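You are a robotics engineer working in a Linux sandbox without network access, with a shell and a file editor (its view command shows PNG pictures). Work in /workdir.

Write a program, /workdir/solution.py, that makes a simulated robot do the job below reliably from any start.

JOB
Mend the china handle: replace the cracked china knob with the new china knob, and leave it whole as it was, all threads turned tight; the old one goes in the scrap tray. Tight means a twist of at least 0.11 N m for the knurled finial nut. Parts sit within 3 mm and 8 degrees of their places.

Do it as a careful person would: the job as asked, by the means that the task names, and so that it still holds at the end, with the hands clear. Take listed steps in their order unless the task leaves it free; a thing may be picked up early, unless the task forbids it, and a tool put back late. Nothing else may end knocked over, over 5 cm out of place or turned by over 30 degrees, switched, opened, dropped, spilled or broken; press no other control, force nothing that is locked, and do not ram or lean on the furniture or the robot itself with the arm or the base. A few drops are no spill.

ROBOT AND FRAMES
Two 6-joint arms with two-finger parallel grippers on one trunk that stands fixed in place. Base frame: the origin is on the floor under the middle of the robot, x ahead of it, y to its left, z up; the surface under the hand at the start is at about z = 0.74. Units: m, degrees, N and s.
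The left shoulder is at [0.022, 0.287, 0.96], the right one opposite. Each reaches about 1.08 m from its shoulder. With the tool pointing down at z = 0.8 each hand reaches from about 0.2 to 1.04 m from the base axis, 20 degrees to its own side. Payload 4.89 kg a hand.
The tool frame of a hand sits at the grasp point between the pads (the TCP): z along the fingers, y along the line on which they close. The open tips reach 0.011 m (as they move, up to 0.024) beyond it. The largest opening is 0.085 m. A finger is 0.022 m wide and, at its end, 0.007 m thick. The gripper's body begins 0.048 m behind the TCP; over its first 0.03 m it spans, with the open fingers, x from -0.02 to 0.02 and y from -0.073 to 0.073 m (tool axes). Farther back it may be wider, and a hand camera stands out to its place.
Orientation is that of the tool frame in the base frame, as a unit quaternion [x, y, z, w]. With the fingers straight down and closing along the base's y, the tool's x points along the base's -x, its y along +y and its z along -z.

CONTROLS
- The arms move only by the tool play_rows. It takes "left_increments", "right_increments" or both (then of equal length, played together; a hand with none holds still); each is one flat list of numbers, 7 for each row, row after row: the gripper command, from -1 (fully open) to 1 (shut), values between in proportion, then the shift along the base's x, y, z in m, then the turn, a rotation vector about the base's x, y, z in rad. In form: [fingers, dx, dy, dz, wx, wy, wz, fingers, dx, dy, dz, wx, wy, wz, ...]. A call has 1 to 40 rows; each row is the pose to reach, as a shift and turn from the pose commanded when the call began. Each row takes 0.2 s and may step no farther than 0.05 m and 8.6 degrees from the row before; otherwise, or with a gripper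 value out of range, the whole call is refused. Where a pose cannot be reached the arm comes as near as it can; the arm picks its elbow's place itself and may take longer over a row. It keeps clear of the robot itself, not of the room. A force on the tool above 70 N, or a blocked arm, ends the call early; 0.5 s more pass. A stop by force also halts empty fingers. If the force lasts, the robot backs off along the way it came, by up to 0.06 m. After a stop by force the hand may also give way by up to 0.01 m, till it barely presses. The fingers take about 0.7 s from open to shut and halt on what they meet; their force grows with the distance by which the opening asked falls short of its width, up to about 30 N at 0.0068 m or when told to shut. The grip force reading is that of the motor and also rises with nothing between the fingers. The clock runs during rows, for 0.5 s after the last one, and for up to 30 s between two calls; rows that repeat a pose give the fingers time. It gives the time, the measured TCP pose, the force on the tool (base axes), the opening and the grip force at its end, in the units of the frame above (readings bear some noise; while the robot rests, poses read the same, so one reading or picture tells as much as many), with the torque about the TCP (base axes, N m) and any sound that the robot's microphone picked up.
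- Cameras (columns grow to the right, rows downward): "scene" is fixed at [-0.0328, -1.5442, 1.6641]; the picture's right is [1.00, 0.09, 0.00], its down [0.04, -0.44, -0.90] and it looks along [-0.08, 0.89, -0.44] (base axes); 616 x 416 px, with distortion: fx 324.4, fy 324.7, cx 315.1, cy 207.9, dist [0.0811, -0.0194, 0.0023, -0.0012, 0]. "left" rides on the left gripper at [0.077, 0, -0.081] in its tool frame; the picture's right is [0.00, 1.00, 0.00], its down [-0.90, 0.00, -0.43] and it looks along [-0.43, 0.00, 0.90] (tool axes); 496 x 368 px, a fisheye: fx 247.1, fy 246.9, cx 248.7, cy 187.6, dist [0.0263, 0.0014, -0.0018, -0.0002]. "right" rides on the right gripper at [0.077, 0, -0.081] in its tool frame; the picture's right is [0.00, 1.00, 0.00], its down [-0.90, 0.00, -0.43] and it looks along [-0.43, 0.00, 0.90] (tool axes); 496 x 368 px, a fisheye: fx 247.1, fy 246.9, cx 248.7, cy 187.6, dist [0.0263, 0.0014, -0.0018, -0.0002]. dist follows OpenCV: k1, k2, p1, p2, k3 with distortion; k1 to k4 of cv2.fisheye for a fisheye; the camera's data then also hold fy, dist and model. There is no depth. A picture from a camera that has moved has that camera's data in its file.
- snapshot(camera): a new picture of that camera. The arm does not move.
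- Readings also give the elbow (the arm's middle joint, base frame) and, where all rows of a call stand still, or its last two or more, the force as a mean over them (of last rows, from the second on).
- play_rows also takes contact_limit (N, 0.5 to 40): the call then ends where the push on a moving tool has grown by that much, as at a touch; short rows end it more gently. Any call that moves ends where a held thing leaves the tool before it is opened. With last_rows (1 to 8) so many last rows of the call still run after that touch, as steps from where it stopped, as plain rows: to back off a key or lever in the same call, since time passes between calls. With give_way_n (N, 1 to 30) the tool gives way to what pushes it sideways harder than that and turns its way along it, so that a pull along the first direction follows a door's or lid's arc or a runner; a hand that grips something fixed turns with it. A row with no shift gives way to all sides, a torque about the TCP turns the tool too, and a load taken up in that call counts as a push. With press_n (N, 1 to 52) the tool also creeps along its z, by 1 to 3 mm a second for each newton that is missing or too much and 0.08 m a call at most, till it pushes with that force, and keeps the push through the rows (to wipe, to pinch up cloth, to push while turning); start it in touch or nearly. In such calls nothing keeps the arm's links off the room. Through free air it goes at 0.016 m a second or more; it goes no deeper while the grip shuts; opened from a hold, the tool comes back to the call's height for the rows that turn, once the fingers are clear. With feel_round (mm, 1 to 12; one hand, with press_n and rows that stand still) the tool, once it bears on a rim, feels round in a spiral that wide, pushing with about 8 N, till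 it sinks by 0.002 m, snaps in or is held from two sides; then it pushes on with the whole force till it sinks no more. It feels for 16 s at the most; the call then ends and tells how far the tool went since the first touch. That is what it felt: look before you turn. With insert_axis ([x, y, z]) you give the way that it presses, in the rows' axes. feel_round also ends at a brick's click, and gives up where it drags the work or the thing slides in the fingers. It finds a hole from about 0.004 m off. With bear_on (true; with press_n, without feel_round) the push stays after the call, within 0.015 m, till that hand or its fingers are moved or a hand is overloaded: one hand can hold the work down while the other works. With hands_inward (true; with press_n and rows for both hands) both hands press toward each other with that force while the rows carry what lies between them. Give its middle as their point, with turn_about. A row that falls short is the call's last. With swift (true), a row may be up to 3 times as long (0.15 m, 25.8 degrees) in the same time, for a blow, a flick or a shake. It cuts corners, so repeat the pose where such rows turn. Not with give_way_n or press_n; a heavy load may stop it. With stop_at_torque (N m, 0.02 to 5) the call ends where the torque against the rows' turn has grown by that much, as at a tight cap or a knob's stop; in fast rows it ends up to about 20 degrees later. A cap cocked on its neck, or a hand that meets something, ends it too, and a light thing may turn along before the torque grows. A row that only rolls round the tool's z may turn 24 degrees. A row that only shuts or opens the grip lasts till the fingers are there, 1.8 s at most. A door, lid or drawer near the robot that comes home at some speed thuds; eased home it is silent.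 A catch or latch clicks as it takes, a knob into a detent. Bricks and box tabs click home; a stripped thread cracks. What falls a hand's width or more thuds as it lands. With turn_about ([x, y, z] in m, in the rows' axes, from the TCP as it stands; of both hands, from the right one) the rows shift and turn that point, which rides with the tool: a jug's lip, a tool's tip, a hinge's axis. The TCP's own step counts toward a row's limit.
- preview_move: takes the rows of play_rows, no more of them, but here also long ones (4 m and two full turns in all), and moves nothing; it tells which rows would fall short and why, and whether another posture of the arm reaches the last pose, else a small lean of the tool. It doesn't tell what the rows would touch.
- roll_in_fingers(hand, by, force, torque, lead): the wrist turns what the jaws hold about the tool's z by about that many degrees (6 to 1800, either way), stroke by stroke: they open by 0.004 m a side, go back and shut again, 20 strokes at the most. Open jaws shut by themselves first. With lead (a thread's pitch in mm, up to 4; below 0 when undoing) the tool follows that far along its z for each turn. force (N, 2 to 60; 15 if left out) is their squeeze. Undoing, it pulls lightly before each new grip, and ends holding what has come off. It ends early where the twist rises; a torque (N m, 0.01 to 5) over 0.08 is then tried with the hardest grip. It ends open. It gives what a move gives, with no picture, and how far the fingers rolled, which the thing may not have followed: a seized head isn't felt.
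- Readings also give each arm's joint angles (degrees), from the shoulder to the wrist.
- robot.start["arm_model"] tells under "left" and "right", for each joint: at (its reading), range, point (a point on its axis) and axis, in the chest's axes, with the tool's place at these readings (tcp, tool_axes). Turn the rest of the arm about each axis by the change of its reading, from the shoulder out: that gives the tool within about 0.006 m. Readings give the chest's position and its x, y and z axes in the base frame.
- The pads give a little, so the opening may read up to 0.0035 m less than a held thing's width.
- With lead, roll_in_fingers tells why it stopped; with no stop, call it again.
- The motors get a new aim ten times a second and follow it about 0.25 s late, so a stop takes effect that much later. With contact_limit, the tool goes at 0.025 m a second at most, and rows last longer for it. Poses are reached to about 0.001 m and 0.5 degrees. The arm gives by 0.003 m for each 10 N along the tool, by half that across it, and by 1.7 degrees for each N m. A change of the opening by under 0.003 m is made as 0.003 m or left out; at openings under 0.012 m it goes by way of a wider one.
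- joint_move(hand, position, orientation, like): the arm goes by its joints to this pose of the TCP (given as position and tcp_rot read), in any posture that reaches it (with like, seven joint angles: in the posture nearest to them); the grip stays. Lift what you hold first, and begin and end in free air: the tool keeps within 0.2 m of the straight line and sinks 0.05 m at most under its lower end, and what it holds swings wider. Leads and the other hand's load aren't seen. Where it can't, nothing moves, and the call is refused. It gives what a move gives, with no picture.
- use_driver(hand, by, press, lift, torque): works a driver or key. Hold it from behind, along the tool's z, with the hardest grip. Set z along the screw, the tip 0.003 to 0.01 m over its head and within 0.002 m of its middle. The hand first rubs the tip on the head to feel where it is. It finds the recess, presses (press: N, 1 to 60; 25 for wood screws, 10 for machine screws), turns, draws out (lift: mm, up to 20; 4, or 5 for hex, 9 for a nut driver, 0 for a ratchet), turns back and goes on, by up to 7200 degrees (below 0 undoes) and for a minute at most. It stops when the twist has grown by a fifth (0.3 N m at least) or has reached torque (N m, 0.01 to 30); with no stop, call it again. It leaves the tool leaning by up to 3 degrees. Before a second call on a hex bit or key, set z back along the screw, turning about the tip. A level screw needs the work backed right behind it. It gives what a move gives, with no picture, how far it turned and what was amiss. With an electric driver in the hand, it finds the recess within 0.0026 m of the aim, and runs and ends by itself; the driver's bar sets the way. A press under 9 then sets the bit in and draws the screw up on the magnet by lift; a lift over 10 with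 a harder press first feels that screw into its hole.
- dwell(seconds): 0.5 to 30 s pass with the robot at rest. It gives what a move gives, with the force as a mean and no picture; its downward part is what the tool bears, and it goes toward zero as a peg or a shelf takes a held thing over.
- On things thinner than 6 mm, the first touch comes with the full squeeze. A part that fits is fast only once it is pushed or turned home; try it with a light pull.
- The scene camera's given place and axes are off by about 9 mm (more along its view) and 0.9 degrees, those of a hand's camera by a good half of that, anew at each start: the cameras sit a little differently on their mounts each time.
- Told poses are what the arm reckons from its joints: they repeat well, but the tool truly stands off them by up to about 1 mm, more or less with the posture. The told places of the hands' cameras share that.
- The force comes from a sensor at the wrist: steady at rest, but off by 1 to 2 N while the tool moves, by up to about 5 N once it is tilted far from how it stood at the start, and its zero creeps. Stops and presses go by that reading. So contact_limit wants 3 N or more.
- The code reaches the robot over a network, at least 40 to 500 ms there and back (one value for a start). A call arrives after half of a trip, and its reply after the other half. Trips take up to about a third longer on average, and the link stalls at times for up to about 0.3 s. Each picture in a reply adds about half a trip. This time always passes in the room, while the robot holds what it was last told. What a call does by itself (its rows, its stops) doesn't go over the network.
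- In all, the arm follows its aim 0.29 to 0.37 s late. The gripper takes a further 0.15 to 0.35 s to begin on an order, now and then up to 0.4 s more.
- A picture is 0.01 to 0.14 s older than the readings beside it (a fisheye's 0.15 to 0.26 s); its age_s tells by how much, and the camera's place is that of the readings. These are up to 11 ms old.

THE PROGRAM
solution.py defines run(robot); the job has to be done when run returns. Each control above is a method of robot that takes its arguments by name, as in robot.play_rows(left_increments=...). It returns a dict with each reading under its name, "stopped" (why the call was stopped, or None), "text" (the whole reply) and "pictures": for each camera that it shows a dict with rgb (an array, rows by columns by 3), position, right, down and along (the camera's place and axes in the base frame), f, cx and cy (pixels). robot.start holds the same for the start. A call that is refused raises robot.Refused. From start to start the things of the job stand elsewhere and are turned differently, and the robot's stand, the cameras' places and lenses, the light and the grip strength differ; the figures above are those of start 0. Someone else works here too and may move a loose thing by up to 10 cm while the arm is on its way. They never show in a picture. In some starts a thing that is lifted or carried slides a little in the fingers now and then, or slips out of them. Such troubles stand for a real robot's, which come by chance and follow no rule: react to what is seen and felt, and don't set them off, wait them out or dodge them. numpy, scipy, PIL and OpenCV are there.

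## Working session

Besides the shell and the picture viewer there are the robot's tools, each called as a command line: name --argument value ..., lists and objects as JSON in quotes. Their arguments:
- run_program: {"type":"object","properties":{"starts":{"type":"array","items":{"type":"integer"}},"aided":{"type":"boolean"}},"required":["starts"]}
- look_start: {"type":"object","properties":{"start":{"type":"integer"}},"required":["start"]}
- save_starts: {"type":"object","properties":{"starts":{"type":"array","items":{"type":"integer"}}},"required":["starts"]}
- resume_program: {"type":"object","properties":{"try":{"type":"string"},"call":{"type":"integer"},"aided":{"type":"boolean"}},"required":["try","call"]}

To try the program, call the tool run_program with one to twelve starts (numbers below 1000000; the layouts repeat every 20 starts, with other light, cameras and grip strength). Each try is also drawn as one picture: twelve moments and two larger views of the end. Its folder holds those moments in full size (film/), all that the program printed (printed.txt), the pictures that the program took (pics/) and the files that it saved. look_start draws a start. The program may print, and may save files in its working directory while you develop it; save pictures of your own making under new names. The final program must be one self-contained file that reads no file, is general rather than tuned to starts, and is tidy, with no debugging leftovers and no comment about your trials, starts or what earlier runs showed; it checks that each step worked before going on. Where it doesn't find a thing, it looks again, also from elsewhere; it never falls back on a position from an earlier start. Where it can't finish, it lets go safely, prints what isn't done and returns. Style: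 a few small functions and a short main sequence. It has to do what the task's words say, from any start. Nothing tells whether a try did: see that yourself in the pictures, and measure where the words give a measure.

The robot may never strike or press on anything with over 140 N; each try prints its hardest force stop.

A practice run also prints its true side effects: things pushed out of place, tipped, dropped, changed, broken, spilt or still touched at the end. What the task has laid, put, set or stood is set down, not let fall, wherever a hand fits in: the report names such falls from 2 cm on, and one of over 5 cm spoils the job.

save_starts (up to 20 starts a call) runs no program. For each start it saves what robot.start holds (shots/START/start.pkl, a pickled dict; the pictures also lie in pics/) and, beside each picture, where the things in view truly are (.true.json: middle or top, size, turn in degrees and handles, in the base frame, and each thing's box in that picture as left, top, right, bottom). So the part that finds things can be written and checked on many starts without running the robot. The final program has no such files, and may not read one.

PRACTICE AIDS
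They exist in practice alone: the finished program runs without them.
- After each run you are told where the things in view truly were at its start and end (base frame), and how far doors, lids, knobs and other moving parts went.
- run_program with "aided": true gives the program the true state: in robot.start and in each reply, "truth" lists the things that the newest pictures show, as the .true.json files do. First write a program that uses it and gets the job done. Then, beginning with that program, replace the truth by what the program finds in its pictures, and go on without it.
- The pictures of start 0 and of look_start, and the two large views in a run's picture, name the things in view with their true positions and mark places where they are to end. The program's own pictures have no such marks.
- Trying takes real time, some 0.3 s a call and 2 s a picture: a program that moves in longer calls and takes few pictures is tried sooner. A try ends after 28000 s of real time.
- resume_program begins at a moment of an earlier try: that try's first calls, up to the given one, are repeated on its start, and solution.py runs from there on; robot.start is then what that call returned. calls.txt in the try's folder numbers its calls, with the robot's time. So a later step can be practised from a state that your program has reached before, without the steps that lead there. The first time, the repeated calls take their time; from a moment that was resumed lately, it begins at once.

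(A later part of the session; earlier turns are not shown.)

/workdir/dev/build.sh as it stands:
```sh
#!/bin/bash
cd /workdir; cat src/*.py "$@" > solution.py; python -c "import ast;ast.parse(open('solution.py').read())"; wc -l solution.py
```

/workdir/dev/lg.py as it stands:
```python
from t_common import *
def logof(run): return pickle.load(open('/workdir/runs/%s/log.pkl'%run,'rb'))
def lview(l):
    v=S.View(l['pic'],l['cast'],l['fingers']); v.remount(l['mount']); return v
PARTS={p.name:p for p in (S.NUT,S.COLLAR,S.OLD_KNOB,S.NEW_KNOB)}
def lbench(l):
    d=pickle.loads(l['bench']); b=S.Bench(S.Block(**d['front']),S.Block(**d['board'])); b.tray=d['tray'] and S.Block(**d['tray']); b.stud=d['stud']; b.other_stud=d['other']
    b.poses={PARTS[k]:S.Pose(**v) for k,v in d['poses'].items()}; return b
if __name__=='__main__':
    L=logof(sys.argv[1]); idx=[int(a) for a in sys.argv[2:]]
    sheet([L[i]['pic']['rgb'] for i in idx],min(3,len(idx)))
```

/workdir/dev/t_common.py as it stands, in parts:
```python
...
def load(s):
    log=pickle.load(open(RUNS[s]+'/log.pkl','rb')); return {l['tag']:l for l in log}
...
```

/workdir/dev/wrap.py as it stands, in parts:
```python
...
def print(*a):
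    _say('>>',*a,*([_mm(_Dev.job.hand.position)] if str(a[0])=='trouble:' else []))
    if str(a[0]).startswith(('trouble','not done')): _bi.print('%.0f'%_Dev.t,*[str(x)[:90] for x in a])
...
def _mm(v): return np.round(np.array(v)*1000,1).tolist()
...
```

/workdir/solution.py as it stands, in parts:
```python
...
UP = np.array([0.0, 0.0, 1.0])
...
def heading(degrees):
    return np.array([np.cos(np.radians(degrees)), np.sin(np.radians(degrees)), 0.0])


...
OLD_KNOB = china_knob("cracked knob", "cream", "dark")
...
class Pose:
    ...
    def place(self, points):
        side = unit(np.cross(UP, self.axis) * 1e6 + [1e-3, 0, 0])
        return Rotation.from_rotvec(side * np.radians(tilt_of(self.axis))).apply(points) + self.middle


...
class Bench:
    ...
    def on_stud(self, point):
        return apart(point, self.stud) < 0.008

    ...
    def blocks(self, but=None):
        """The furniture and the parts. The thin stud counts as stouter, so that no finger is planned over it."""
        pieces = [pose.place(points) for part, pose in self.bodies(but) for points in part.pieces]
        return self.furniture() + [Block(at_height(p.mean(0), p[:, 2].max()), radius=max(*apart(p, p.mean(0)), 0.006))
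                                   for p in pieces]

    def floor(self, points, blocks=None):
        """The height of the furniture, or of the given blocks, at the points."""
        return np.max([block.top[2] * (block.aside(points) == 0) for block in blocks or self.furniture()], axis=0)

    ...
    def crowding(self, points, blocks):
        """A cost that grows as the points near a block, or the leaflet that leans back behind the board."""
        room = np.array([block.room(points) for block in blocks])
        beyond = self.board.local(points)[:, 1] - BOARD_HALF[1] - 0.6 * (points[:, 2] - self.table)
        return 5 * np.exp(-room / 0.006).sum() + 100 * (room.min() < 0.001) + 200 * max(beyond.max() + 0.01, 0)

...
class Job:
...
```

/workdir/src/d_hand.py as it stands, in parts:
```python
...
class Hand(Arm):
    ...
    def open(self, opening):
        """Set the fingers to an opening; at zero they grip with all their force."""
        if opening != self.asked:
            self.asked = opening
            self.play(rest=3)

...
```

run_program --starts '[100,101,102,103,104,105,106,107,108,109,110,111]' --aided false

```text
start 100: the program ran to its end; ended at 966 s after 295 calls; force stops 0; side effects: none; picture: runs/033_start100/film.png
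truly, at the start (base frame, m): china knob middle [0.54, -0.149, 0.762], turned 58.0 degrees; brass collar middle [0.61, -0.02, 0.888], turned -90.0 degrees; knurled finial nut middle [0.61, -0.02, 0.901], turned -90.0 degrees; cracked china knob middle [0.61, -0.02, 0.87], turned -90.0 degrees; scrap tray top [0.544, -0.25, 0.753], turned 86.0 degrees; painted drawer middle [0.61, 0.035, 0.829], turned -90.0 degrees; scrap tray middle [0.544, -0.25, 0.76], turned 86.0 degrees; drawer work board middle [0.63, 0.0, 0.759], turned -90.0 degrees
truly, at the end (base frame, m): china knob middle [0.609, -0.021, 0.87], turned -18.0 degrees; brass collar middle [0.609, -0.021, 0.888], turned 134.0 degrees; knurled finial nut middle [0.609, -0.02, 0.901], turned 69.0 degrees; cracked china knob middle [0.544, -0.25, 0.766], turned -44.0 degrees; scrap tray top [0.544, -0.25, 0.753], turned 86.0 degrees; scrap tray middle [0.544, -0.25, 0.76], turned 86.0 degrees; painted drawer middle [0.609, 0.035, 0.829], turned -90.0 degrees; drawer work board middle [0.63, 0.0, 0.759], turned -90.0 degrees; drawer knob leaflet middle [0.903, -0.017, 0.873], turned -84.0 degrees
done: find the drawer
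done: find the cracked knob
done: find the new knob
done: take off the nut
trouble: the knob clings to the collar
done: take off the collar
done: lay the cracked knob in the scrap tray
done: fit the new knob
done: fit the collar
done: screw the nut on
done: turn the nut tight
done: see that the cracked knob still lies in the tray

start 101: the program ran to its end; ended at 976 s after 307 calls; force stops 0; side effects: none; picture: runs/033_start101/film.png
truly, at the start (base frame, m): china knob middle [0.603, -0.001, 0.756], turned 152.0 degrees; brass collar middle [0.71, 0.18, 0.888], turned -90.0 degrees; knurled finial nut middle [0.71, 0.18, 0.901], turned -90.0 degrees; cracked china knob middle [0.71, 0.18, 0.87], turned -90.0 degrees; scrap tray top [0.722, 0.038, 0.753], turned -175.0 degrees; painted drawer middle [0.71, 0.235, 0.829], turned -90.0 degrees; drawer work board middle [0.73, 0.2, 0.759], turned -90.0 degrees; scrap tray middle [0.722, 0.038, 0.76], turned -175.0 degrees
truly, at the end (base frame, m): china knob middle [0.71, 0.179, 0.87], turned 122.0 degrees; brass collar middle [0.709, 0.179, 0.888], turned 89.0 degrees; knurled finial nut middle [0.71, 0.18, 0.901], turned 62.0 degrees; cracked china knob middle [0.723, 0.039, 0.766], turned 45.0 degrees; scrap tray top [0.722, 0.038, 0.753], turned -175.0 degrees; scrap tray middle [0.722, 0.038, 0.76], turned -175.0 degrees; painted drawer middle [0.71, 0.235, 0.829], turned -90.0 degrees; drawer work board middle [0.73, 0.2, 0.759], turned -90.0 degrees; drawer knob leaflet middle [0.981, 0.228, 0.873], turned -95.0 degrees
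done: find the drawer
done: find the cracked knob
done: find the new knob
done: take off the nut
done: take off the collar
done: lay the cracked knob in the scrap tray
done: fit the new knob
done: fit the collar
done: screw the nut on
done: turn the nut tight
done: see that the cracked knob still lies in the tray

start 102: the program ran to its end; ended at 925 s after 279 calls; force stops 0; side effects: none; picture: runs/033_start102/film.png
truly, at the start (base frame, m): china knob middle [0.627, -0.081, 0.762], turned 60.0 degrees; brass collar middle [0.66, 0.08, 0.888], turned -90.0 degrees; knurled finial nut middle [0.66, 0.08, 0.901], turned -90.0 degrees; cracked china knob middle [0.66, 0.08, 0.87], turned -90.0 degrees; scrap tray top [0.73, -0.1, 0.753], turned -90.0 degrees; painted drawer middle [0.66, 0.135, 0.829], turned -90.0 degrees; drawer work board middle [0.68, 0.1, 0.759], turned -90.0 degrees
truly, at the end (base frame, m): china knob middle [0.661, 0.079, 0.87], turned 59.0 degrees; brass collar middle [0.661, 0.079, 0.888], turned 90.0 degrees; knurled finial nut middle [0.661, 0.08, 0.901], turned -122.0 degrees; cracked china knob middle [0.73, -0.1, 0.766], turned -44.0 degrees; scrap tray top [0.73, -0.1, 0.753], turned -90.0 degrees; scrap tray middle [0.73, -0.1, 0.76], turned -90.0 degrees; painted drawer middle [0.661, 0.135, 0.829], turned -90.0 degrees; drawer work board middle [0.68, 0.1, 0.759], turned -90.0 degrees; drawer knob leaflet middle [0.946, 0.163, 0.873], turned -88.0 degrees
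done: find the drawer
done: find the cracked knob
done: find the new knob
done: take off the nut
done: take off the collar
done: lay the cracked knob in the scrap tray
done: fit the new knob
done: fit the collar
done: screw the nut on
done: turn the nut tight
done: see that the cracked knob still lies in the tray

start 103: the program ran to its end; ended at 909 s after 299 calls; force stops 0; side effects: none; picture: runs/033_start103/film.png
truly, at the start (base frame, m): china knob middle [0.445, -0.02, 0.753], turned 125.0 degrees; brass collar middle [0.56, 0.18, 0.888], turned -90.0 degrees; knurled finial nut middle [0.56, 0.18, 0.901], turned -90.0 degrees; cracked china knob middle [0.56, 0.18, 0.87], turned -90.0 degrees; scrap tray top [0.573, -0.02, 0.753], turned 70.0 degrees; scrap tray middle [0.573, -0.02, 0.76], turned 70.0 degrees; painted drawer middle [0.56, 0.235, 0.829], turned -90.0 degrees; drawer knob leaflet middle [0.822, 0.084, 0.873], turned -90.0 degrees; drawer work board middle [0.58, 0.2, 0.759], turned -90.0 degrees
truly, at the end (base frame, m): china knob middle [0.56, 0.18, 0.87], turned 125.0 degrees; brass collar middle [0.56, 0.179, 0.888], turned 43.0 degrees; knurled finial nut middle [0.559, 0.18, 0.901], turned 55.0 degrees; cracked china knob middle [0.574, -0.02, 0.766], turned -134.0 degrees; scrap tray top [0.573, -0.02, 0.753], turned 70.0 degrees; scrap tray middle [0.573, -0.02, 0.76], turned 70.0 degrees; painted drawer middle [0.56, 0.235, 0.829], turned -90.0 degrees; drawer knob leaflet middle [0.822, 0.084, 0.873], turned -90.0 degrees; drawer work board middle [0.58, 0.2, 0.759], turned -90.0 degrees
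done: find the drawer
done: find the cracked knob
done: find the new knob
done: take off the nut
trouble: the knob clings to the collar
done: take off the collar
done: lay the cracked knob in the scrap tray
done: fit the new knob
done: fit the collar
done: screw the nut on
done: turn the nut tight
done: see that the cracked knob still lies in the tray

start 104: the program ran to its end; ended at 1046 s after 315 calls; force stops 0; side effects: none; picture: runs/033_start104/film.png
truly, at the start (base frame, m): china knob middle [0.64, -0.005, 0.762], turned -86.0 degrees; brass collar middle [0.56, 0.03, 0.888], turned -90.0 degrees; knurled finial nut middle [0.56, 0.03, 0.901], turned -90.0 degrees; cracked china knob middle [0.56, 0.03, 0.87], turned -90.0 degrees; scrap tray top [0.611, -0.118, 0.753], turned 95.0 degrees; painted drawer middle [0.56, 0.085, 0.829], turned -90.0 degrees; scrap tray middle [0.611, -0.118, 0.76], turned 95.0 degrees
truly, at the end (base frame, m): china knob middle [0.559, 0.029, 0.87], turned -87.0 degrees; brass collar middle [0.559, 0.03, 0.888], turned 143.0 degrees; knurled finial nut middle [0.56, 0.03, 0.901], turned -127.0 degrees; cracked china knob middle [0.611, -0.118, 0.766], turned -46.0 degrees; scrap tray top [0.611, -0.118, 0.753], turned 95.0 degrees; scrap tray middle [0.611, -0.118, 0.76], turned 95.0 degrees; painted drawer middle [0.56, 0.085, 0.829], turned -90.0 degrees; drawer work board middle [0.58, 0.05, 0.759], turned -90.0 degrees; drawer knob leaflet middle [0.857, 0.066, 0.873], turned -88.0 degrees
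done: find the drawer
done: find the cracked knob
done: find the new knob
done: take off the nut
trouble: the knob clings to the collar
done: take off the collar
done: lay the cracked knob in the scrap tray
done: fit the new knob
done: fit the collar
done: screw the nut on
done: turn the nut tight
done: see that the cracked knob still lies in the tray

start 105: the program ran to its end; ended at 947 s after 303 calls; force stops 0; side effects: none; picture: runs/033_start105/film.png
truly, at the start (base frame, m): china knob middle [0.497, -0.101, 0.753], turned -59.0 degrees; brass collar middle [0.61, 0.08, 0.888], turned -90.0 degrees; knurled finial nut middle [0.61, 0.08, 0.901], turned -90.0 degrees; cracked china knob middle [0.61, 0.08, 0.87], turned -90.0 degrees; scrap tray top [0.622, -0.13, 0.753], turned -125.0 degrees; scrap tray middle [0.622, -0.13, 0.76], turned -125.0 degrees; painted drawer middle [0.61, 0.135, 0.829], turned -90.0 degrees
truly, at the end (base frame, m): china knob middle [0.61, 0.08, 0.87], turned -60.0 degrees; brass collar middle [0.61, 0.08, 0.888], turned -38.0 degrees; knurled finial nut middle [0.609, 0.08, 0.901], turned 60.0 degrees; cracked china knob middle [0.622, -0.128, 0.766], turned -76.0 degrees; scrap tray top [0.622, -0.13, 0.753], turned -125.0 degrees; scrap tray middle [0.622, -0.13, 0.76], turned -125.0 degrees; painted drawer middle [0.61, 0.135, 0.829], turned -90.0 degrees; drawer work board middle [0.63, 0.1, 0.759], turned -90.0 degrees; drawer knob leaflet middle [0.888, 0.088, 0.873], turned -89.0 degrees
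done: find the drawer
done: find the cracked knob
done: find the new knob
done: take off the nut
trouble: the knob clings to the collar
done: take off the collar
done: lay the cracked knob in the scrap tray
done: fit the new knob
done: fit the collar
done: screw the nut on
done: turn the nut tight
done: see that the cracked knob still lies in the tray

start 106: the program ran to its end; ended at 894 s after 289 calls; force stops 0; side effects: none; picture: runs/033_start106/film.png
truly, at the start (base frame, m): china knob middle [0.689, -0.117, 0.762], turned 45.0 degrees; brass collar middle [0.71, 0.03, 0.888], turned -90.0 degrees; knurled finial nut middle [0.71, 0.03, 0.901], turned -90.0 degrees; cracked china knob middle [0.71, 0.03, 0.87], turned -90.0 degrees; scrap tray top [0.78, -0.15, 0.753], turned -90.0 degrees; painted drawer middle [0.71, 0.085, 0.829], turned -90.0 degrees; scrap tray middle [0.78, -0.15, 0.76], turned -90.0 degrees; drawer work board middle [0.73, 0.05, 0.759], turned -90.0 degrees
truly, at the end (base frame, m): china knob middle [0.71, 0.029, 0.87], turned 44.0 degrees; brass collar middle [0.71, 0.029, 0.888], turned 88.0 degrees; knurled finial nut middle [0.71, 0.029, 0.901], turned 55.0 degrees; cracked china knob middle [0.78, -0.15, 0.766], turned -136.0 degrees; scrap tray top [0.78, -0.15, 0.753], turned -90.0 degrees; scrap tray middle [0.78, -0.15, 0.76], turned -90.0 degrees; painted drawer middle [0.71, 0.084, 0.829], turned -90.0 degrees; drawer knob leaflet middle [1.01, -0.022, 0.873], turned -87.0 degrees; drawer work board middle [0.73, 0.05, 0.759], turned -90.0 degrees
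done: find the drawer
done: find the cracked knob
done: find the new knob
done: take off the nut
done: take off the collar
done: lay the cracked knob in the scrap tray
done: fit the new knob
done: fit the collar
done: screw the nut on
done: turn the nut tight
done: see that the cracked knob still lies in the tray

start 107: the program ran to its end; ended at 932 s after 296 calls; force stops 0; side effects: none; picture: runs/033_start107/film.png
truly, at the start (base frame, m): china knob middle [0.614, -0.045, 0.762], turned -139.0 degrees; brass collar middle [0.66, 0.18, 0.888], turned -90.0 degrees; knurled finial nut middle [0.66, 0.18, 0.901], turned -90.0 degrees; cracked china knob middle [0.66, 0.18, 0.87], turned -90.0 degrees; scrap tray top [0.73, 0.0, 0.753], turned -90.0 degrees; painted drawer middle [0.66, 0.235, 0.829], turned -90.0 degrees; drawer work board middle [0.68, 0.2, 0.759], turned -90.0 degrees; scrap tray middle [0.73, 0.0, 0.76], turned -90.0 degrees
truly, at the end (base frame, m): china knob middle [0.659, 0.181, 0.87], turned -142.0 degrees; brass collar middle [0.659, 0.181, 0.888], turned -91.0 degrees; knurled finial nut middle [0.659, 0.181, 0.901], turned 67.0 degrees; cracked china knob middle [0.729, 0.002, 0.766], turned -7.0 degrees; scrap tray top [0.73, 0.0, 0.753], turned -90.0 degrees; scrap tray middle [0.73, 0.0, 0.76], turned -90.0 degrees; drawer knob leaflet middle [0.919, 0.122, 0.873], turned -88.0 degrees; painted drawer middle [0.66, 0.236, 0.829], turned -90.0 degrees; drawer work board middle [0.68, 0.2, 0.759], turned -90.0 degrees
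done: find the drawer
done: find the cracked knob
done: find the new knob
done: take off the nut
done: take off the collar
trouble: stopped in row 9 (left hand): the held thing left the tool; the commanded pose is now the measured one
done: lay the cracked knob in the scrap tray
done: fit the new knob
done: fit the collar
done: screw the nut on
done: turn the nut tight
done: see that the cracked knob still lies in the tray

start 108: the program ran to its end; ended at 937 s after 278 calls; force stops 0; side effects: none; picture: runs/033_start108/film.png
truly, at the start (base frame, m): china knob middle [0.672, -0.064, 0.762], turned -5.0 degrees; brass collar middle [0.71, 0.03, 0.888], turned -90.0 degrees; knurled finial nut middle [0.71, 0.03, 0.901], turned -90.0 degrees; cracked china knob middle [0.71, 0.03, 0.87], turned -90.0 degrees; scrap tray top [0.688, -0.175, 0.753], turned -33.0 degrees; painted drawer middle [0.71, 0.085, 0.829], turned -90.0 degrees; scrap tray middle [0.688, -0.175, 0.76], turned -33.0 degrees; drawer work board middle [0.73, 0.05, 0.759], turned -90.0 degrees
truly, at the end (base frame, m): china knob middle [0.711, 0.031, 0.87], turned -79.0 degrees; brass collar middle [0.711, 0.031, 0.888], turned -90.0 degrees; knurled finial nut middle [0.71, 0.031, 0.901], turned 58.0 degrees; cracked china knob middle [0.688, -0.175, 0.766], turned 19.0 degrees; scrap tray top [0.688, -0.175, 0.753], turned -33.0 degrees; scrap tray middle [0.688, -0.175, 0.76], turned -33.0 degrees; painted drawer middle [0.71, 0.086, 0.829], turned -90.0 degrees; drawer work board middle [0.73, 0.05, 0.759], turned -90.0 degrees; drawer knob leaflet middle [0.985, -0.024, 0.873], turned -87.0 degrees
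done: find the drawer
done: find the cracked knob
done: find the new knob
done: take off the nut
done: take off the collar
done: lay the cracked knob in the scrap tray
done: fit the new knob
done: fit the collar
done: screw the nut on
done: turn the nut tight
done: see that the cracked knob still lies in the tray

start 109: the program ran to its end; ended at 1015 s after 309 calls; force stops 0; side effects: none; picture: runs/033_start109/film.png
truly, at the start (base frame, m): china knob middle [0.704, 0.073, 0.762], turned 23.0 degrees; brass collar middle [0.61, 0.08, 0.888], turned -90.0 degrees; knurled finial nut middle [0.61, 0.08, 0.901], turned -90.0 degrees; cracked china knob middle [0.61, 0.08, 0.87], turned -90.0 degrees; scrap tray top [0.68, -0.1, 0.753], turned -90.0 degrees; painted drawer middle [0.61, 0.135, 0.829], turned -90.0 degrees; scrap tray middle [0.68, -0.1, 0.76], turned -90.0 degrees
truly, at the end (base frame, m): china knob middle [0.611, 0.079, 0.87], turned 24.0 degrees; brass collar middle [0.611, 0.079, 0.888], turned 41.0 degrees; knurled finial nut middle [0.611, 0.079, 0.901], turned 65.0 degrees; cracked china knob middle [0.679, -0.1, 0.766], turned -138.0 degrees; scrap tray top [0.68, -0.1, 0.753], turned -90.0 degrees; scrap tray middle [0.68, -0.1, 0.76], turned -90.0 degrees; painted drawer middle [0.611, 0.134, 0.829], turned -90.0 degrees; drawer work board middle [0.63, 0.1, 0.759], turned -90.0 degrees; drawer knob leaflet middle [0.889, 0.151, 0.873], turned -96.0 degrees
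done: find the drawer
done: find the cracked knob
done: find the new knob
done: take off the nut
trouble: the knob clings to the collar
done: take off the collar
done: lay the cracked knob in the scrap tray
done: fit the new knob
done: fit the collar
done: screw the nut on
done: turn the nut tight
done: see that the cracked knob still lies in the tray

start 110: the program ran to its end; ended at 854 s after 276 calls; force stops 0; side effects: none; picture: runs/033_start110/film.png
truly, at the start (base frame, m): china knob middle [0.584, -0.106, 0.762], turned -132.0 degrees; brass collar middle [0.61, 0.08, 0.888], turned -90.0 degrees; knurled finial nut middle [0.61, 0.08, 0.901], turned -90.0 degrees; cracked china knob middle [0.61, 0.08, 0.87], turned -90.0 degrees; scrap tray top [0.68, -0.1, 0.753], turned -90.0 degrees; painted drawer middle [0.61, 0.135, 0.829], turned -90.0 degrees; scrap tray middle [0.68, -0.1, 0.76], turned -90.0 degrees; drawer work board middle [0.63, 0.1, 0.759], turned -90.0 degrees
truly, at the end (base frame, m): china knob middle [0.609, 0.081, 0.87], turned -132.0 degrees; brass collar middle [0.609, 0.081, 0.888], turned 89.0 degrees; knurled finial nut middle [0.609, 0.08, 0.901], turned -112.0 degrees; cracked china knob middle [0.679, -0.099, 0.766], turned -44.0 degrees; scrap tray top [0.68, -0.1, 0.753], turned -90.0 degrees; scrap tray middle [0.68, -0.1, 0.76], turned -90.0 degrees; drawer knob leaflet middle [0.893, -0.006, 0.873], turned -94.0 degrees; painted drawer middle [0.609, 0.135, 0.829], turned -90.0 degrees; drawer work board middle [0.63, 0.1, 0.759], turned -90.0 degrees
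done: find the drawer
done: find the cracked knob
done: find the new knob
done: take off the nut
done: take off the collar
done: lay the cracked knob in the scrap tray
done: fit the new knob
done: fit the collar
done: screw the nut on
done: turn the nut tight
done: see that the cracked knob still lies in the tray

start 111: the program ran to its end; ended at 924 s after 279 calls; force stops 0; side effects: none; picture: runs/033_start111/film.png
truly, at the start (base frame, m): china knob middle [0.477, -0.151, 0.762], turned 45.0 degrees; brass collar middle [0.56, 0.03, 0.888], turned -90.0 degrees; knurled finial nut middle [0.56, 0.03, 0.901], turned -90.0 degrees; cracked china knob middle [0.56, 0.03, 0.87], turned -90.0 degrees; scrap tray top [0.587, -0.154, 0.753], turned -71.0 degrees; painted drawer middle [0.56, 0.085, 0.829], turned -90.0 degrees; scrap tray middle [0.587, -0.154, 0.76], turned -71.0 degrees; drawer knob leaflet middle [0.813, -0.02, 0.873], turned -91.0 degrees; drawer work board middle [0.58, 0.05, 0.759], turned -90.0 degrees
truly, at the end (base frame, m): china knob middle [0.559, 0.029, 0.87], turned 44.0 degrees; brass collar middle [0.559, 0.029, 0.888], turned -91.0 degrees; knurled finial nut middle [0.559, 0.029, 0.901], turned 56.0 degrees; cracked china knob middle [0.587, -0.154, 0.766], turned -135.0 degrees; scrap tray top [0.587, -0.154, 0.753], turned -71.0 degrees; scrap tray middle [0.587, -0.154, 0.76], turned -71.0 degrees; painted drawer middle [0.559, 0.084, 0.829], turned -90.0 degrees; drawer knob leaflet middle [0.813, -0.02, 0.873], turned -91.0 degrees; drawer work board middle [0.58, 0.05, 0.759], turned -90.0 degrees
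done: find the drawer
done: find the cracked knob
done: find the new knob
done: take off the nut
done: take off the collar
done: lay the cracked knob in the scrap tray
done: fit the new knob
done: fit the collar
done: screw the nut on
done: turn the nut tight
done: see that the cracked knob still lies in the tray
```

View /workdir/runs/033_start107/film.png

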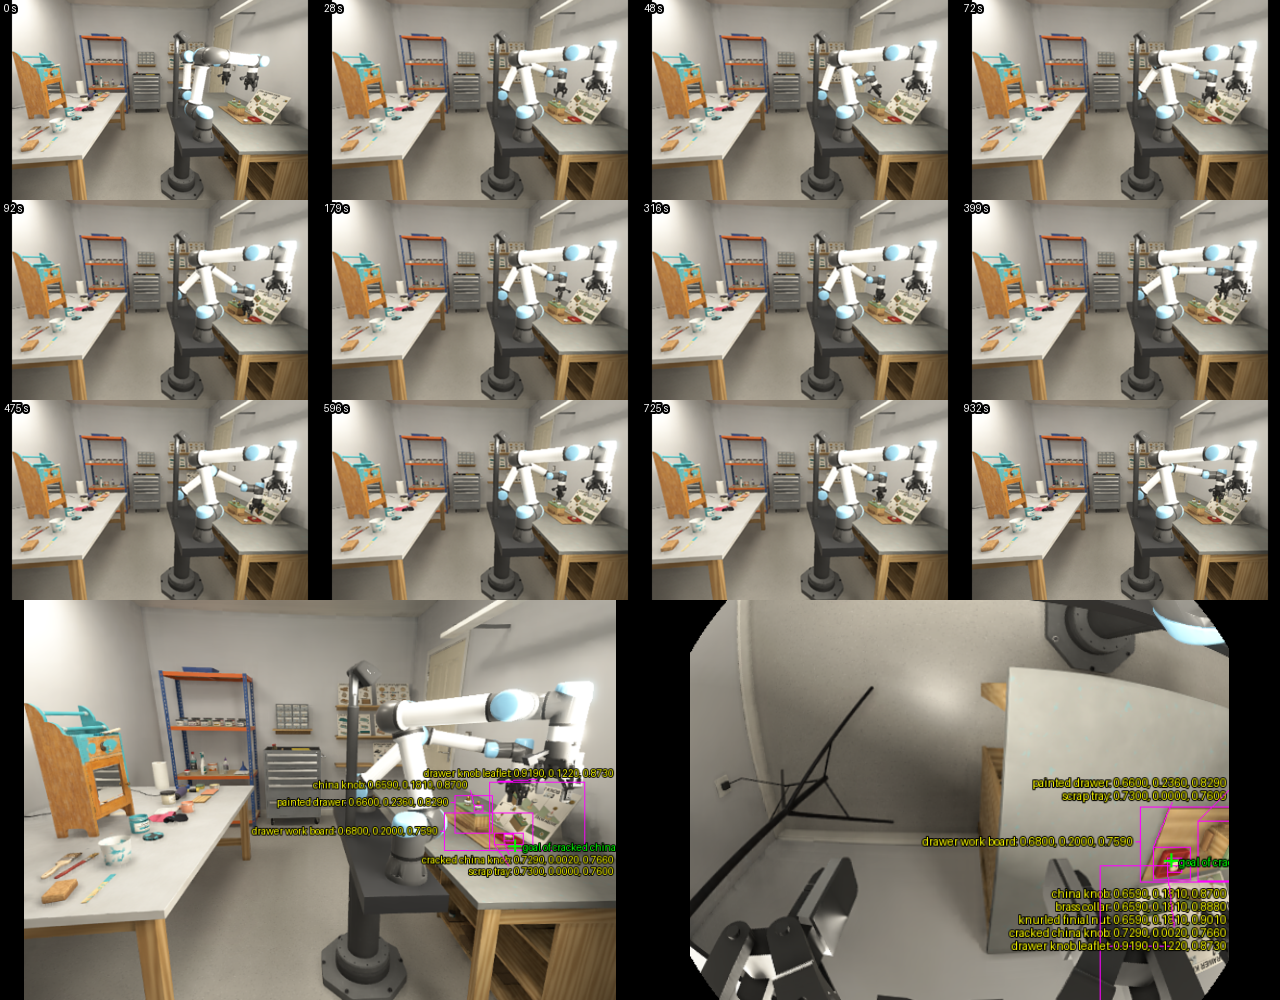

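run_program --starts '[112,113,114,115,116,117,118,119,120,121,122,123]' --aided false

```text
start 112: the program ran to its end; ended at 932 s after 297 calls; force stops 0; side effects: none; picture: runs/034_start112/film.png
truly, at the start (base frame, m): china knob middle [0.474, 0.048, 0.762], turned -34.0 degrees; brass collar middle [0.56, 0.18, 0.888], turned -90.0 degrees; knurled finial nut middle [0.56, 0.18, 0.901], turned -90.0 degrees; cracked china knob middle [0.56, 0.18, 0.87], turned -90.0 degrees; scrap tray top [0.63, 0.0, 0.753], turned -90.0 degrees; scrap tray middle [0.63, 0.0, 0.76], turned -90.0 degrees; painted drawer middle [0.56, 0.235, 0.829], turned -90.0 degrees; drawer knob leaflet middle [0.839, 0.089, 0.873], turned -84.0 degrees
truly, at the end (base frame, m): china knob middle [0.559, 0.18, 0.87], turned -49.0 degrees; brass collar middle [0.559, 0.18, 0.888], turned -48.0 degrees; knurled finial nut middle [0.56, 0.179, 0.901], turned -113.0 degrees; cracked china knob middle [0.63, 0.0, 0.766], turned -136.0 degrees; scrap tray top [0.63, 0.0, 0.753], turned -90.0 degrees; scrap tray middle [0.63, 0.0, 0.76], turned -90.0 degrees; drawer knob leaflet middle [0.839, 0.089, 0.873], turned -84.0 degrees; painted drawer middle [0.56, 0.234, 0.829], turned -90.0 degrees; drawer work board middle [0.58, 0.2, 0.759], turned -90.0 degrees
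done: find the drawer
done: find the cracked knob
done: find the new knob
done: take off the nut
trouble: the knob clings to the collar
done: take off the collar
done: lay the cracked knob in the scrap tray
done: fit the new knob
done: fit the collar
done: screw the nut on
done: turn the nut tight
done: see that the cracked knob still lies in the tray

start 113: the program ran to its end; ended at 936 s after 276 calls; force stops 0; side effects: none; picture: runs/034_start113/film.png
truly, at the start (base frame, m): china knob middle [0.497, -0.03, 0.753], turned -119.0 degrees; brass collar middle [0.61, 0.13, 0.888], turned -90.0 degrees; knurled finial nut middle [0.61, 0.13, 0.901], turned -90.0 degrees; cracked china knob middle [0.61, 0.13, 0.87], turned -90.0 degrees; scrap tray top [0.607, -0.07, 0.753], turned 113.0 degrees; painted drawer middle [0.61, 0.185, 0.829], turned -90.0 degrees; scrap tray middle [0.607, -0.07, 0.76], turned 113.0 degrees; drawer work board middle [0.63, 0.15, 0.759], turned -90.0 degrees
truly, at the end (base frame, m): china knob middle [0.611, 0.13, 0.87], turned -119.0 degrees; brass collar middle [0.61, 0.131, 0.888], turned 89.0 degrees; knurled finial nut middle [0.61, 0.13, 0.901], turned 72.0 degrees; cracked china knob middle [0.606, -0.07, 0.766], turned -15.0 degrees; scrap tray top [0.607, -0.07, 0.753], turned 113.0 degrees; scrap tray middle [0.607, -0.07, 0.76], turned 113.0 degrees; painted drawer middle [0.61, 0.185, 0.829], turned -90.0 degrees; drawer work board middle [0.63, 0.15, 0.759], turned -90.0 degrees; drawer knob leaflet middle [0.894, 0.14, 0.873], turned -83.0 degrees
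done: find the drawer
done: find the cracked knob
done: find the new knob
done: take off the nut
done: take off the collar
done: lay the cracked knob in the scrap tray
done: fit the new knob
done: fit the collar
done: screw the nut on
done: turn the nut tight
done: see that the cracked knob still lies in the tray

start 114: the program ran to its end; ended at 894 s after 292 calls; force stops 0; side effects: none; picture: runs/034_start114/film.png
truly, at the start (base frame, m): china knob middle [0.598, -0.085, 0.753], turned -29.0 degrees; brass collar middle [0.71, 0.03, 0.888], turned -90.0 degrees; knurled finial nut middle [0.71, 0.03, 0.901], turned -90.0 degrees; cracked china knob middle [0.71, 0.03, 0.87], turned -90.0 degrees; scrap tray top [0.78, -0.15, 0.753], turned -90.0 degrees; painted drawer middle [0.71, 0.085, 0.829], turned -90.0 degrees
truly, at the end (base frame, m): china knob middle [0.709, 0.031, 0.87], turned -29.0 degrees; brass collar middle [0.71, 0.031, 0.888], turned -90.0 degrees; knurled finial nut middle [0.71, 0.031, 0.901], turned 62.0 degrees; cracked china knob middle [0.78, -0.15, 0.766], turned -46.0 degrees; scrap tray top [0.78, -0.15, 0.753], turned -90.0 degrees; scrap tray middle [0.78, -0.15, 0.76], turned -90.0 degrees; drawer knob leaflet middle [0.968, -0.008, 0.873], turned -91.0 degrees; painted drawer middle [0.71, 0.086, 0.829], turned -90.0 degrees; drawer work board middle [0.73, 0.05, 0.759], turned -90.0 degrees
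done: find the drawer
done: find the cracked knob
done: find the new knob
done: take off the nut
done: take off the collar
done: lay the cracked knob in the scrap tray
done: fit the new knob
done: fit the collar
done: screw the nut on
done: turn the nut tight
done: see that the cracked knob still lies in the tray

start 115: the program ran to its end; ended at 941 s after 297 calls; force stops 0; side effects: none; picture: runs/034_start115/film.png
truly, at the start (base frame, m): china knob middle [0.645, 0.078, 0.762], turned -91.0 degrees; brass collar middle [0.56, 0.13, 0.888], turned -90.0 degrees; knurled finial nut middle [0.56, 0.13, 0.901], turned -90.0 degrees; cracked china knob middle [0.56, 0.13, 0.87], turned -90.0 degrees; scrap tray top [0.63, -0.05, 0.753], turned -90.0 degrees; painted drawer middle [0.56, 0.185, 0.829], turned -90.0 degrees; scrap tray middle [0.63, -0.05, 0.76], turned -90.0 degrees; drawer work board middle [0.58, 0.15, 0.759], turned -90.0 degrees; drawer knob leaflet middle [0.84, 0.205, 0.873], turned -97.0 degrees
truly, at the end (base frame, m): china knob middle [0.56, 0.13, 0.87], turned -92.0 degrees; brass collar middle [0.56, 0.13, 0.888], turned -46.0 degrees; knurled finial nut middle [0.56, 0.13, 0.901], turned 64.0 degrees; cracked china knob middle [0.631, -0.05, 0.766], turned -136.0 degrees; scrap tray top [0.63, -0.05, 0.753], turned -90.0 degrees; scrap tray middle [0.63, -0.05, 0.76], turned -90.0 degrees; painted drawer middle [0.56, 0.185, 0.829], turned -90.0 degrees; drawer work board middle [0.58, 0.15, 0.759], turned -90.0 degrees; drawer knob leaflet middle [0.84, 0.205, 0.873], turned -97.0 degrees
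done: find the drawer
done: find the cracked knob
done: find the new knob
done: take off the nut
trouble: the knob clings to the collar
done: take off the collar
done: lay the cracked knob in the scrap tray
done: fit the new knob
done: fit the collar
done: screw the nut on
done: turn the nut tight
done: see that the cracked knob still lies in the tray

start 116: the program ran to its end; ended at 953 s after 299 calls; force stops 0; side effects: none; picture: runs/034_start116/film.png
truly, at the start (base frame, m): china knob middle [0.477, -0.113, 0.762], turned -64.0 degrees; brass collar middle [0.56, 0.03, 0.888], turned -90.0 degrees; knurled finial nut middle [0.56, 0.03, 0.901], turned -90.0 degrees; cracked china knob middle [0.56, 0.03, 0.87], turned -90.0 degrees; scrap tray top [0.611, -0.115, 0.753], turned -145.0 degrees; painted drawer middle [0.56, 0.085, 0.829], turned -90.0 degrees; scrap tray middle [0.611, -0.115, 0.76], turned -145.0 degrees; drawer work board middle [0.58, 0.05, 0.759], turned -90.0 degrees
truly, at the end (base frame, m): china knob middle [0.56, 0.029, 0.87], turned -73.0 degrees; brass collar middle [0.56, 0.029, 0.888], turned 143.0 degrees; knurled finial nut middle [0.56, 0.029, 0.901], turned -111.0 degrees; cracked china knob middle [0.611, -0.114, 0.766], turned -104.0 degrees; scrap tray top [0.611, -0.115, 0.753], turned -145.0 degrees; scrap tray middle [0.611, -0.115, 0.76], turned -145.0 degrees; painted drawer middle [0.56, 0.084, 0.829], turned -90.0 degrees; drawer knob leaflet middle [0.834, -0.028, 0.873], turned -87.0 degrees; drawer work board middle [0.58, 0.05, 0.759], turned -90.0 degrees
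done: find the drawer
done: find the cracked knob
done: find the new knob
done: take off the nut
trouble: the knob clings to the collar
done: take off the collar
done: lay the cracked knob in the scrap tray
done: fit the new knob
done: fit the collar
done: screw the nut on
done: turn the nut tight
done: see that the cracked knob still lies in the tray

start 117: the program ran to its end; ended at 916 s after 275 calls; force stops 0; side effects: none; picture: runs/034_start117/film.png
truly, at the start (base frame, m): china knob middle [0.537, -0.1, 0.762], turned -77.0 degrees; brass collar middle [0.56, 0.03, 0.888], turned -90.0 degrees; knurled finial nut middle [0.56, 0.03, 0.901], turned -90.0 degrees; cracked china knob middle [0.56, 0.03, 0.87], turned -90.0 degrees; scrap tray top [0.63, -0.15, 0.753], turned -90.0 degrees; painted drawer middle [0.56, 0.085, 0.829], turned -90.0 degrees; scrap tray middle [0.63, -0.15, 0.76], turned -90.0 degrees; drawer work board middle [0.58, 0.05, 0.759], turned -90.0 degrees; drawer knob leaflet middle [0.856, 0.027, 0.873], turned -91.0 degrees
truly, at the end (base frame, m): china knob middle [0.561, 0.031, 0.87], turned -143.0 degrees; brass collar middle [0.561, 0.031, 0.888], turned -80.0 degrees; knurled finial nut middle [0.561, 0.031, 0.901], turned -112.0 degrees; cracked china knob middle [0.629, -0.148, 0.766], turned -142.0 degrees; scrap tray top [0.63, -0.15, 0.753], turned -90.0 degrees; scrap tray middle [0.63, -0.15, 0.76], turned -90.0 degrees; painted drawer middle [0.56, 0.086, 0.829], turned -90.0 degrees; drawer work board middle [0.58, 0.05, 0.759], turned -90.0 degrees; drawer knob leaflet middle [0.856, 0.027, 0.873], turned -91.0 degrees
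done: find the drawer
done: find the cracked knob
done: find the new knob
done: take off the nut
done: take off the collar
done: lay the cracked knob in the scrap tray
done: fit the new knob
done: fit the collar
done: screw the nut on
done: turn the nut tight
done: see that the cracked knob still lies in the tray

start 118: the program ran to its end; ended at 1013 s after 294 calls; force stops 0; side effects: none; picture: runs/034_start118/film.png
truly, at the start (base frame, m): china knob middle [0.592, -0.114, 0.762], turned -94.0 degrees; brass collar middle [0.61, 0.08, 0.888], turned -90.0 degrees; knurled finial nut middle [0.61, 0.08, 0.901], turned -90.0 degrees; cracked china knob middle [0.61, 0.08, 0.87], turned -90.0 degrees; scrap tray top [0.68, -0.1, 0.753], turned -90.0 degrees; scrap tray middle [0.68, -0.1, 0.76], turned -90.0 degrees; painted drawer middle [0.61, 0.135, 0.829], turned -90.0 degrees; drawer work board middle [0.63, 0.1, 0.759], turned -90.0 degrees
truly, at the end (base frame, m): china knob middle [0.61, 0.079, 0.87], turned -94.0 degrees; brass collar middle [0.609, 0.079, 0.888], turned 43.0 degrees; knurled finial nut middle [0.609, 0.079, 0.901], turned 69.0 degrees; cracked china knob middle [0.678, -0.1, 0.766], turned -44.0 degrees; scrap tray top [0.68, -0.1, 0.753], turned -90.0 degrees; scrap tray middle [0.68, -0.1, 0.76], turned -90.0 degrees; painted drawer middle [0.609, 0.134, 0.829], turned -90.0 degrees; drawer work board middle [0.63, 0.1, 0.759], turned -90.0 degrees; drawer knob leaflet middle [0.882, 0.156, 0.873], turned -92.0 degrees
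done: find the drawer
done: find the cracked knob
done: find the new knob
done: take off the nut
trouble: the knob clings to the collar
done: take off the collar
done: lay the cracked knob in the scrap tray
done: fit the new knob
done: fit the collar
done: screw the nut on
done: turn the nut tight
done: see that the cracked knob still lies in the tray

start 119: the program ran to its end; ended at 1054 s after 351 calls; force stops 0; side effects: none; picture: runs/034_start119/film.png
truly, at the start (base frame, m): china knob middle [0.542, -0.068, 0.759], turned -97.0 degrees; brass collar middle [0.66, 0.08, 0.888], turned -90.0 degrees; knurled finial nut middle [0.66, 0.08, 0.901], turned -90.0 degrees; cracked china knob middle [0.66, 0.08, 0.87], turned -90.0 degrees; scrap tray top [0.705, -0.074, 0.753], turned 71.0 degrees; painted drawer middle [0.66, 0.135, 0.829], turned -90.0 degrees; scrap tray middle [0.705, -0.074, 0.76], turned 71.0 degrees
truly, at the end (base frame, m): china knob middle [0.661, 0.08, 0.87], turned 137.0 degrees; brass collar middle [0.661, 0.08, 0.888], turned 93.0 degrees; knurled finial nut middle [0.661, 0.079, 0.901], turned 56.0 degrees; cracked china knob middle [0.705, -0.074, 0.766], turned -75.0 degrees; scrap tray top [0.705, -0.074, 0.753], turned 71.0 degrees; scrap tray middle [0.705, -0.074, 0.76], turned 71.0 degrees; painted drawer middle [0.661, 0.134, 0.829], turned -90.0 degrees; drawer work board middle [0.68, 0.1, 0.759], turned -90.0 degrees; drawer knob leaflet middle [0.947, 0.047, 0.873], turned -96.0 degrees
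done: find the drawer
done: find the cracked knob
done: find the new knob
done: take off the nut
done: take off the collar
done: lay the cracked knob in the scrap tray
done: fit the new knob
done: fit the collar
done: screw the nut on
done: turn the nut tight
done: see that the cracked knob still lies in the tray

start 120: the program ran to its end; ended at 961 s after 276 calls; force stops 0; side effects: none; picture: runs/034_start120/film.png
truly, at the start (base frame, m): china knob middle [0.54, -0.149, 0.762], turned 58.0 degrees; brass collar middle [0.61, -0.02, 0.888], turned -90.0 degrees; knurled finial nut middle [0.61, -0.02, 0.901], turned -90.0 degrees; cracked china knob middle [0.61, -0.02, 0.87], turned -90.0 degrees; scrap tray top [0.544, -0.25, 0.753], turned 86.0 degrees; painted drawer middle [0.61, 0.035, 0.829], turned -90.0 degrees; drawer work board middle [0.63, 0.0, 0.759], turned -90.0 degrees; scrap tray middle [0.544, -0.25, 0.76], turned 86.0 degrees
truly, at the end (base frame, m): china knob middle [0.611, -0.021, 0.87], turned -12.0 degrees; brass collar middle [0.611, -0.02, 0.888], turned -73.0 degrees; knurled finial nut middle [0.611, -0.02, 0.901], turned 60.0 degrees; cracked china knob middle [0.544, -0.249, 0.766], turned -135.0 degrees; scrap tray top [0.544, -0.25, 0.753], turned 86.0 degrees; scrap tray middle [0.544, -0.25, 0.76], turned 86.0 degrees; painted drawer middle [0.611, 0.035, 0.829], turned -90.0 degrees; drawer work board middle [0.63, 0.0, 0.759], turned -90.0 degrees; drawer knob leaflet middle [0.903, -0.017, 0.873], turned -84.0 degrees
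done: find the drawer
done: find the cracked knob
done: find the new knob
done: take off the nut
done: take off the collar
done: lay the cracked knob in the scrap tray
done: fit the new knob
done: fit the collar
done: screw the nut on
done: turn the nut tight
done: see that the cracked knob still lies in the tray

start 121: the program ran to its end; ended at 1006 s after 326 calls; force stops 0; side effects: none; picture: runs/034_start121/film.png
truly, at the start (base frame, m): china knob middle [0.603, -0.001, 0.756], turned 152.0 degrees; brass collar middle [0.71, 0.18, 0.888], turned -90.0 degrees; knurled finial nut middle [0.71, 0.18, 0.901], turned -90.0 degrees; cracked china knob middle [0.71, 0.18, 0.87], turned -90.0 degrees; scrap tray top [0.722, 0.038, 0.753], turned -175.0 degrees; painted drawer middle [0.71, 0.235, 0.829], turned -90.0 degrees; drawer work board middle [0.73, 0.2, 0.759], turned -90.0 degrees
truly, at the end (base frame, m): china knob middle [0.71, 0.181, 0.87], turned -153.0 degrees; brass collar middle [0.71, 0.181, 0.888], turned -45.0 degrees; knurled finial nut middle [0.709, 0.181, 0.901], turned -109.0 degrees; cracked china knob middle [0.723, 0.04, 0.766], turned -46.0 degrees; scrap tray top [0.722, 0.038, 0.753], turned -175.0 degrees; scrap tray middle [0.722, 0.038, 0.76], turned -175.0 degrees; painted drawer middle [0.71, 0.236, 0.829], turned -90.0 degrees; drawer work board middle [0.73, 0.2, 0.759], turned -90.0 degrees; drawer knob leaflet middle [0.981, 0.228, 0.873], turned -95.0 degrees
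done: find the drawer
done: find the cracked knob
done: find the new knob
done: take off the nut
trouble: the knob clings to the collar
done: take off the collar
done: lay the cracked knob in the scrap tray
done: fit the new knob
done: fit the collar
done: screw the nut on
done: turn the nut tight
done: see that the cracked knob still lies in the tray

start 122: the program ran to its end; ended at 975 s after 315 calls; force stops 0; side effects: none; picture: runs/034_start122/film.png
truly, at the start (base frame, m): china knob middle [0.627, -0.081, 0.762], turned 60.0 degrees; brass collar middle [0.66, 0.08, 0.888], turned -90.0 degrees; knurled finial nut middle [0.66, 0.08, 0.901], turned -90.0 degrees; cracked china knob middle [0.66, 0.08, 0.87], turned -90.0 degrees; scrap tray top [0.73, -0.1, 0.753], turned -90.0 degrees; painted drawer middle [0.66, 0.135, 0.829], turned -90.0 degrees
truly, at the end (base frame, m): china knob middle [0.66, 0.08, 0.87], turned 60.0 degrees; brass collar middle [0.66, 0.08, 0.888], turned 36.0 degrees; knurled finial nut middle [0.66, 0.08, 0.901], turned 66.0 degrees; cracked china knob middle [0.729, -0.099, 0.766], turned -9.0 degrees; scrap tray top [0.73, -0.1, 0.753], turned -90.0 degrees; scrap tray middle [0.73, -0.1, 0.76], turned -90.0 degrees; painted drawer middle [0.66, 0.135, 0.829], turned -90.0 degrees; drawer work board middle [0.68, 0.1, 0.759], turned -90.0 degrees; drawer knob leaflet middle [0.946, 0.162, 0.873], turned -88.0 degrees
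done: find the drawer
done: find the cracked knob
done: find the new knob
done: take off the nut
trouble: the knob clings to the collar
done: take off the collar
trouble: stopped in row 12 (right hand): the held thing left the tool; the commanded pose is now the measured one
done: lay the cracked knob in the scrap tray
done: fit the new knob
done: fit the collar
done: screw the nut on
done: turn the nut tight
done: see that the cracked knob still lies in the tray

start 123: the program ran to its end; ended at 918 s after 281 calls; force stops 0; side effects: none; picture: runs/034_start123/film.png
truly, at the start (base frame, m): china knob middle [0.445, -0.02, 0.753], turned 125.0 degrees; brass collar middle [0.56, 0.18, 0.888], turned -90.0 degrees; knurled finial nut middle [0.56, 0.18, 0.901], turned -90.0 degrees; cracked china knob middle [0.56, 0.18, 0.87], turned -90.0 degrees; scrap tray top [0.573, -0.02, 0.753], turned 70.0 degrees; painted drawer middle [0.56, 0.235, 0.829], turned -90.0 degrees; scrap tray middle [0.573, -0.02, 0.76], turned 70.0 degrees; drawer work board middle [0.58, 0.2, 0.759], turned -90.0 degrees
truly, at the end (base frame, m): china knob middle [0.559, 0.18, 0.87], turned 124.0 degrees; brass collar middle [0.559, 0.18, 0.888], turned -76.0 degrees; knurled finial nut middle [0.559, 0.18, 0.901], turned 51.0 degrees; cracked china knob middle [0.572, -0.021, 0.766], turned -135.0 degrees; scrap tray top [0.573, -0.02, 0.753], turned 70.0 degrees; scrap tray middle [0.573, -0.02, 0.76], turned 70.0 degrees; painted drawer middle [0.559, 0.235, 0.829], turned -90.0 degrees; drawer knob leaflet middle [0.822, 0.084, 0.873], turned -90.0 degrees; drawer work board middle [0.58, 0.2, 0.759], turned -90.0 degrees
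done: find the drawer
done: find the cracked knob
done: find the new knob
done: take off the nut
done: take off the collar
done: lay the cracked knob in the scrap tray
done: fit the new knob
done: fit the collar
done: screw the nut on
done: turn the nut tight
done: see that the cracked knob still lies in the tray
```

```bash
cd /workdir/dev && cat > t_moved.py <<'E'
from lg import *
import os
n=0
for d in sorted(glob.glob('/workdir/runs/02*_*')+glob.glob('/workdir/runs/03[012]_*')):
    if not os.path.exists(d+'/log.pkl'): continue
    try: L=logof(os.path.basename(d))
    except Exception: continue
    if not isinstance(L,list) or not L or not isinstance(L[0].get('truth'),dict): continue
    n+=1
    ev=[float(l.split()[0]) for l in open(d+'/out.txt') if 'done: lay the' in l or '=====' in l]
    end=min(ev+[430])
    for name in ('china knob','scrap tray','drawer knob leaflet','drawer work board'):
        P=[(l['t'],np.array(l['truth'][name]['centre'])) for l in L if name in l['truth'] and l['t']<=end]
        for (t0,a),(t1,b) in zip(P,P[1:]):
            if np.linalg.norm(a-b)>0.008: print(os.path.basename(d),name,round(t0),round(t1),a*1000,b*1000)
print(n)
E
python3 t_moved.py; grep -l "is not where it was" ../runs/*/printed.txt
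```

```text
030_start51 china knob 68 80 [ 477. -151.  762.] [ 507. -145.  762.]
031_start43 china knob 67 79 [445. -20. 753.] [393.  29. 753.]
031_start52 china knob 75 86 [474.  48. 762.] [513. -33. 762.]
61
../runs/018_start9/printed.txt
../runs/022_start33/printed.txt
../runs/022_start35/printed.txt
../runs/022_start37/printed.txt
../runs/030_start43/printed.txt
../runs/030_start46/printed.txt
../runs/030_start50/printed.txt
```

```bash
cd /workdir && cp solution.py dev/solution_24of24.py && cat > dev/sc_stale.py <<'E'


import random as _random
_stale=set()
def _spoil(j,part):
    b=j.bench; r=_random.Random(int(b.stud[0]*1e6)+len(_stale))
    if part in _stale or part not in b.poses or b.on_stud(b.poses[part].middle): return
    _stale.add(part); p=b.poses[part]
    for _ in range(500):
        q=p.middle+r.uniform(.008,.1)*heading(r.uniform(0,360)); q[2]=b.floor(q)+part.foot
        if abs(q[2]-p.middle[2])<.011 and b.crowding(Pose(q,UP).place(np.vstack(part.pieces))+.005*UP,b.blocks(part))<3: break
    else: return
    print('trouble: TEST STALE',part.name,_mm(q-p.middle)); b.poses[part]=Pose(q,UP,1.0)
_take=Job.take
def _take2(j,part): _spoil(j,part); return _take(j,part)
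Job.take=_take2
_sd=Job.set_down
def _sd2(j,spots):
    if j.load[0] is OLD_KNOB and 'tray' not in _stale:
        _stale.add('tray'); b=j.bench; r=_random.Random(int(b.stud[1]*1e6)); d=r.uniform(.035,.08)*heading(r.uniform(180,300))
        b.tray.top+=d; print('trouble: TEST STALE tray',_mm(d))
    return _sd(j,spots)
Job.set_down=_sd2
E
dev/build.sh dev/wrap.py dev/sc_stale.py
```

```text
1285 solution.py
```

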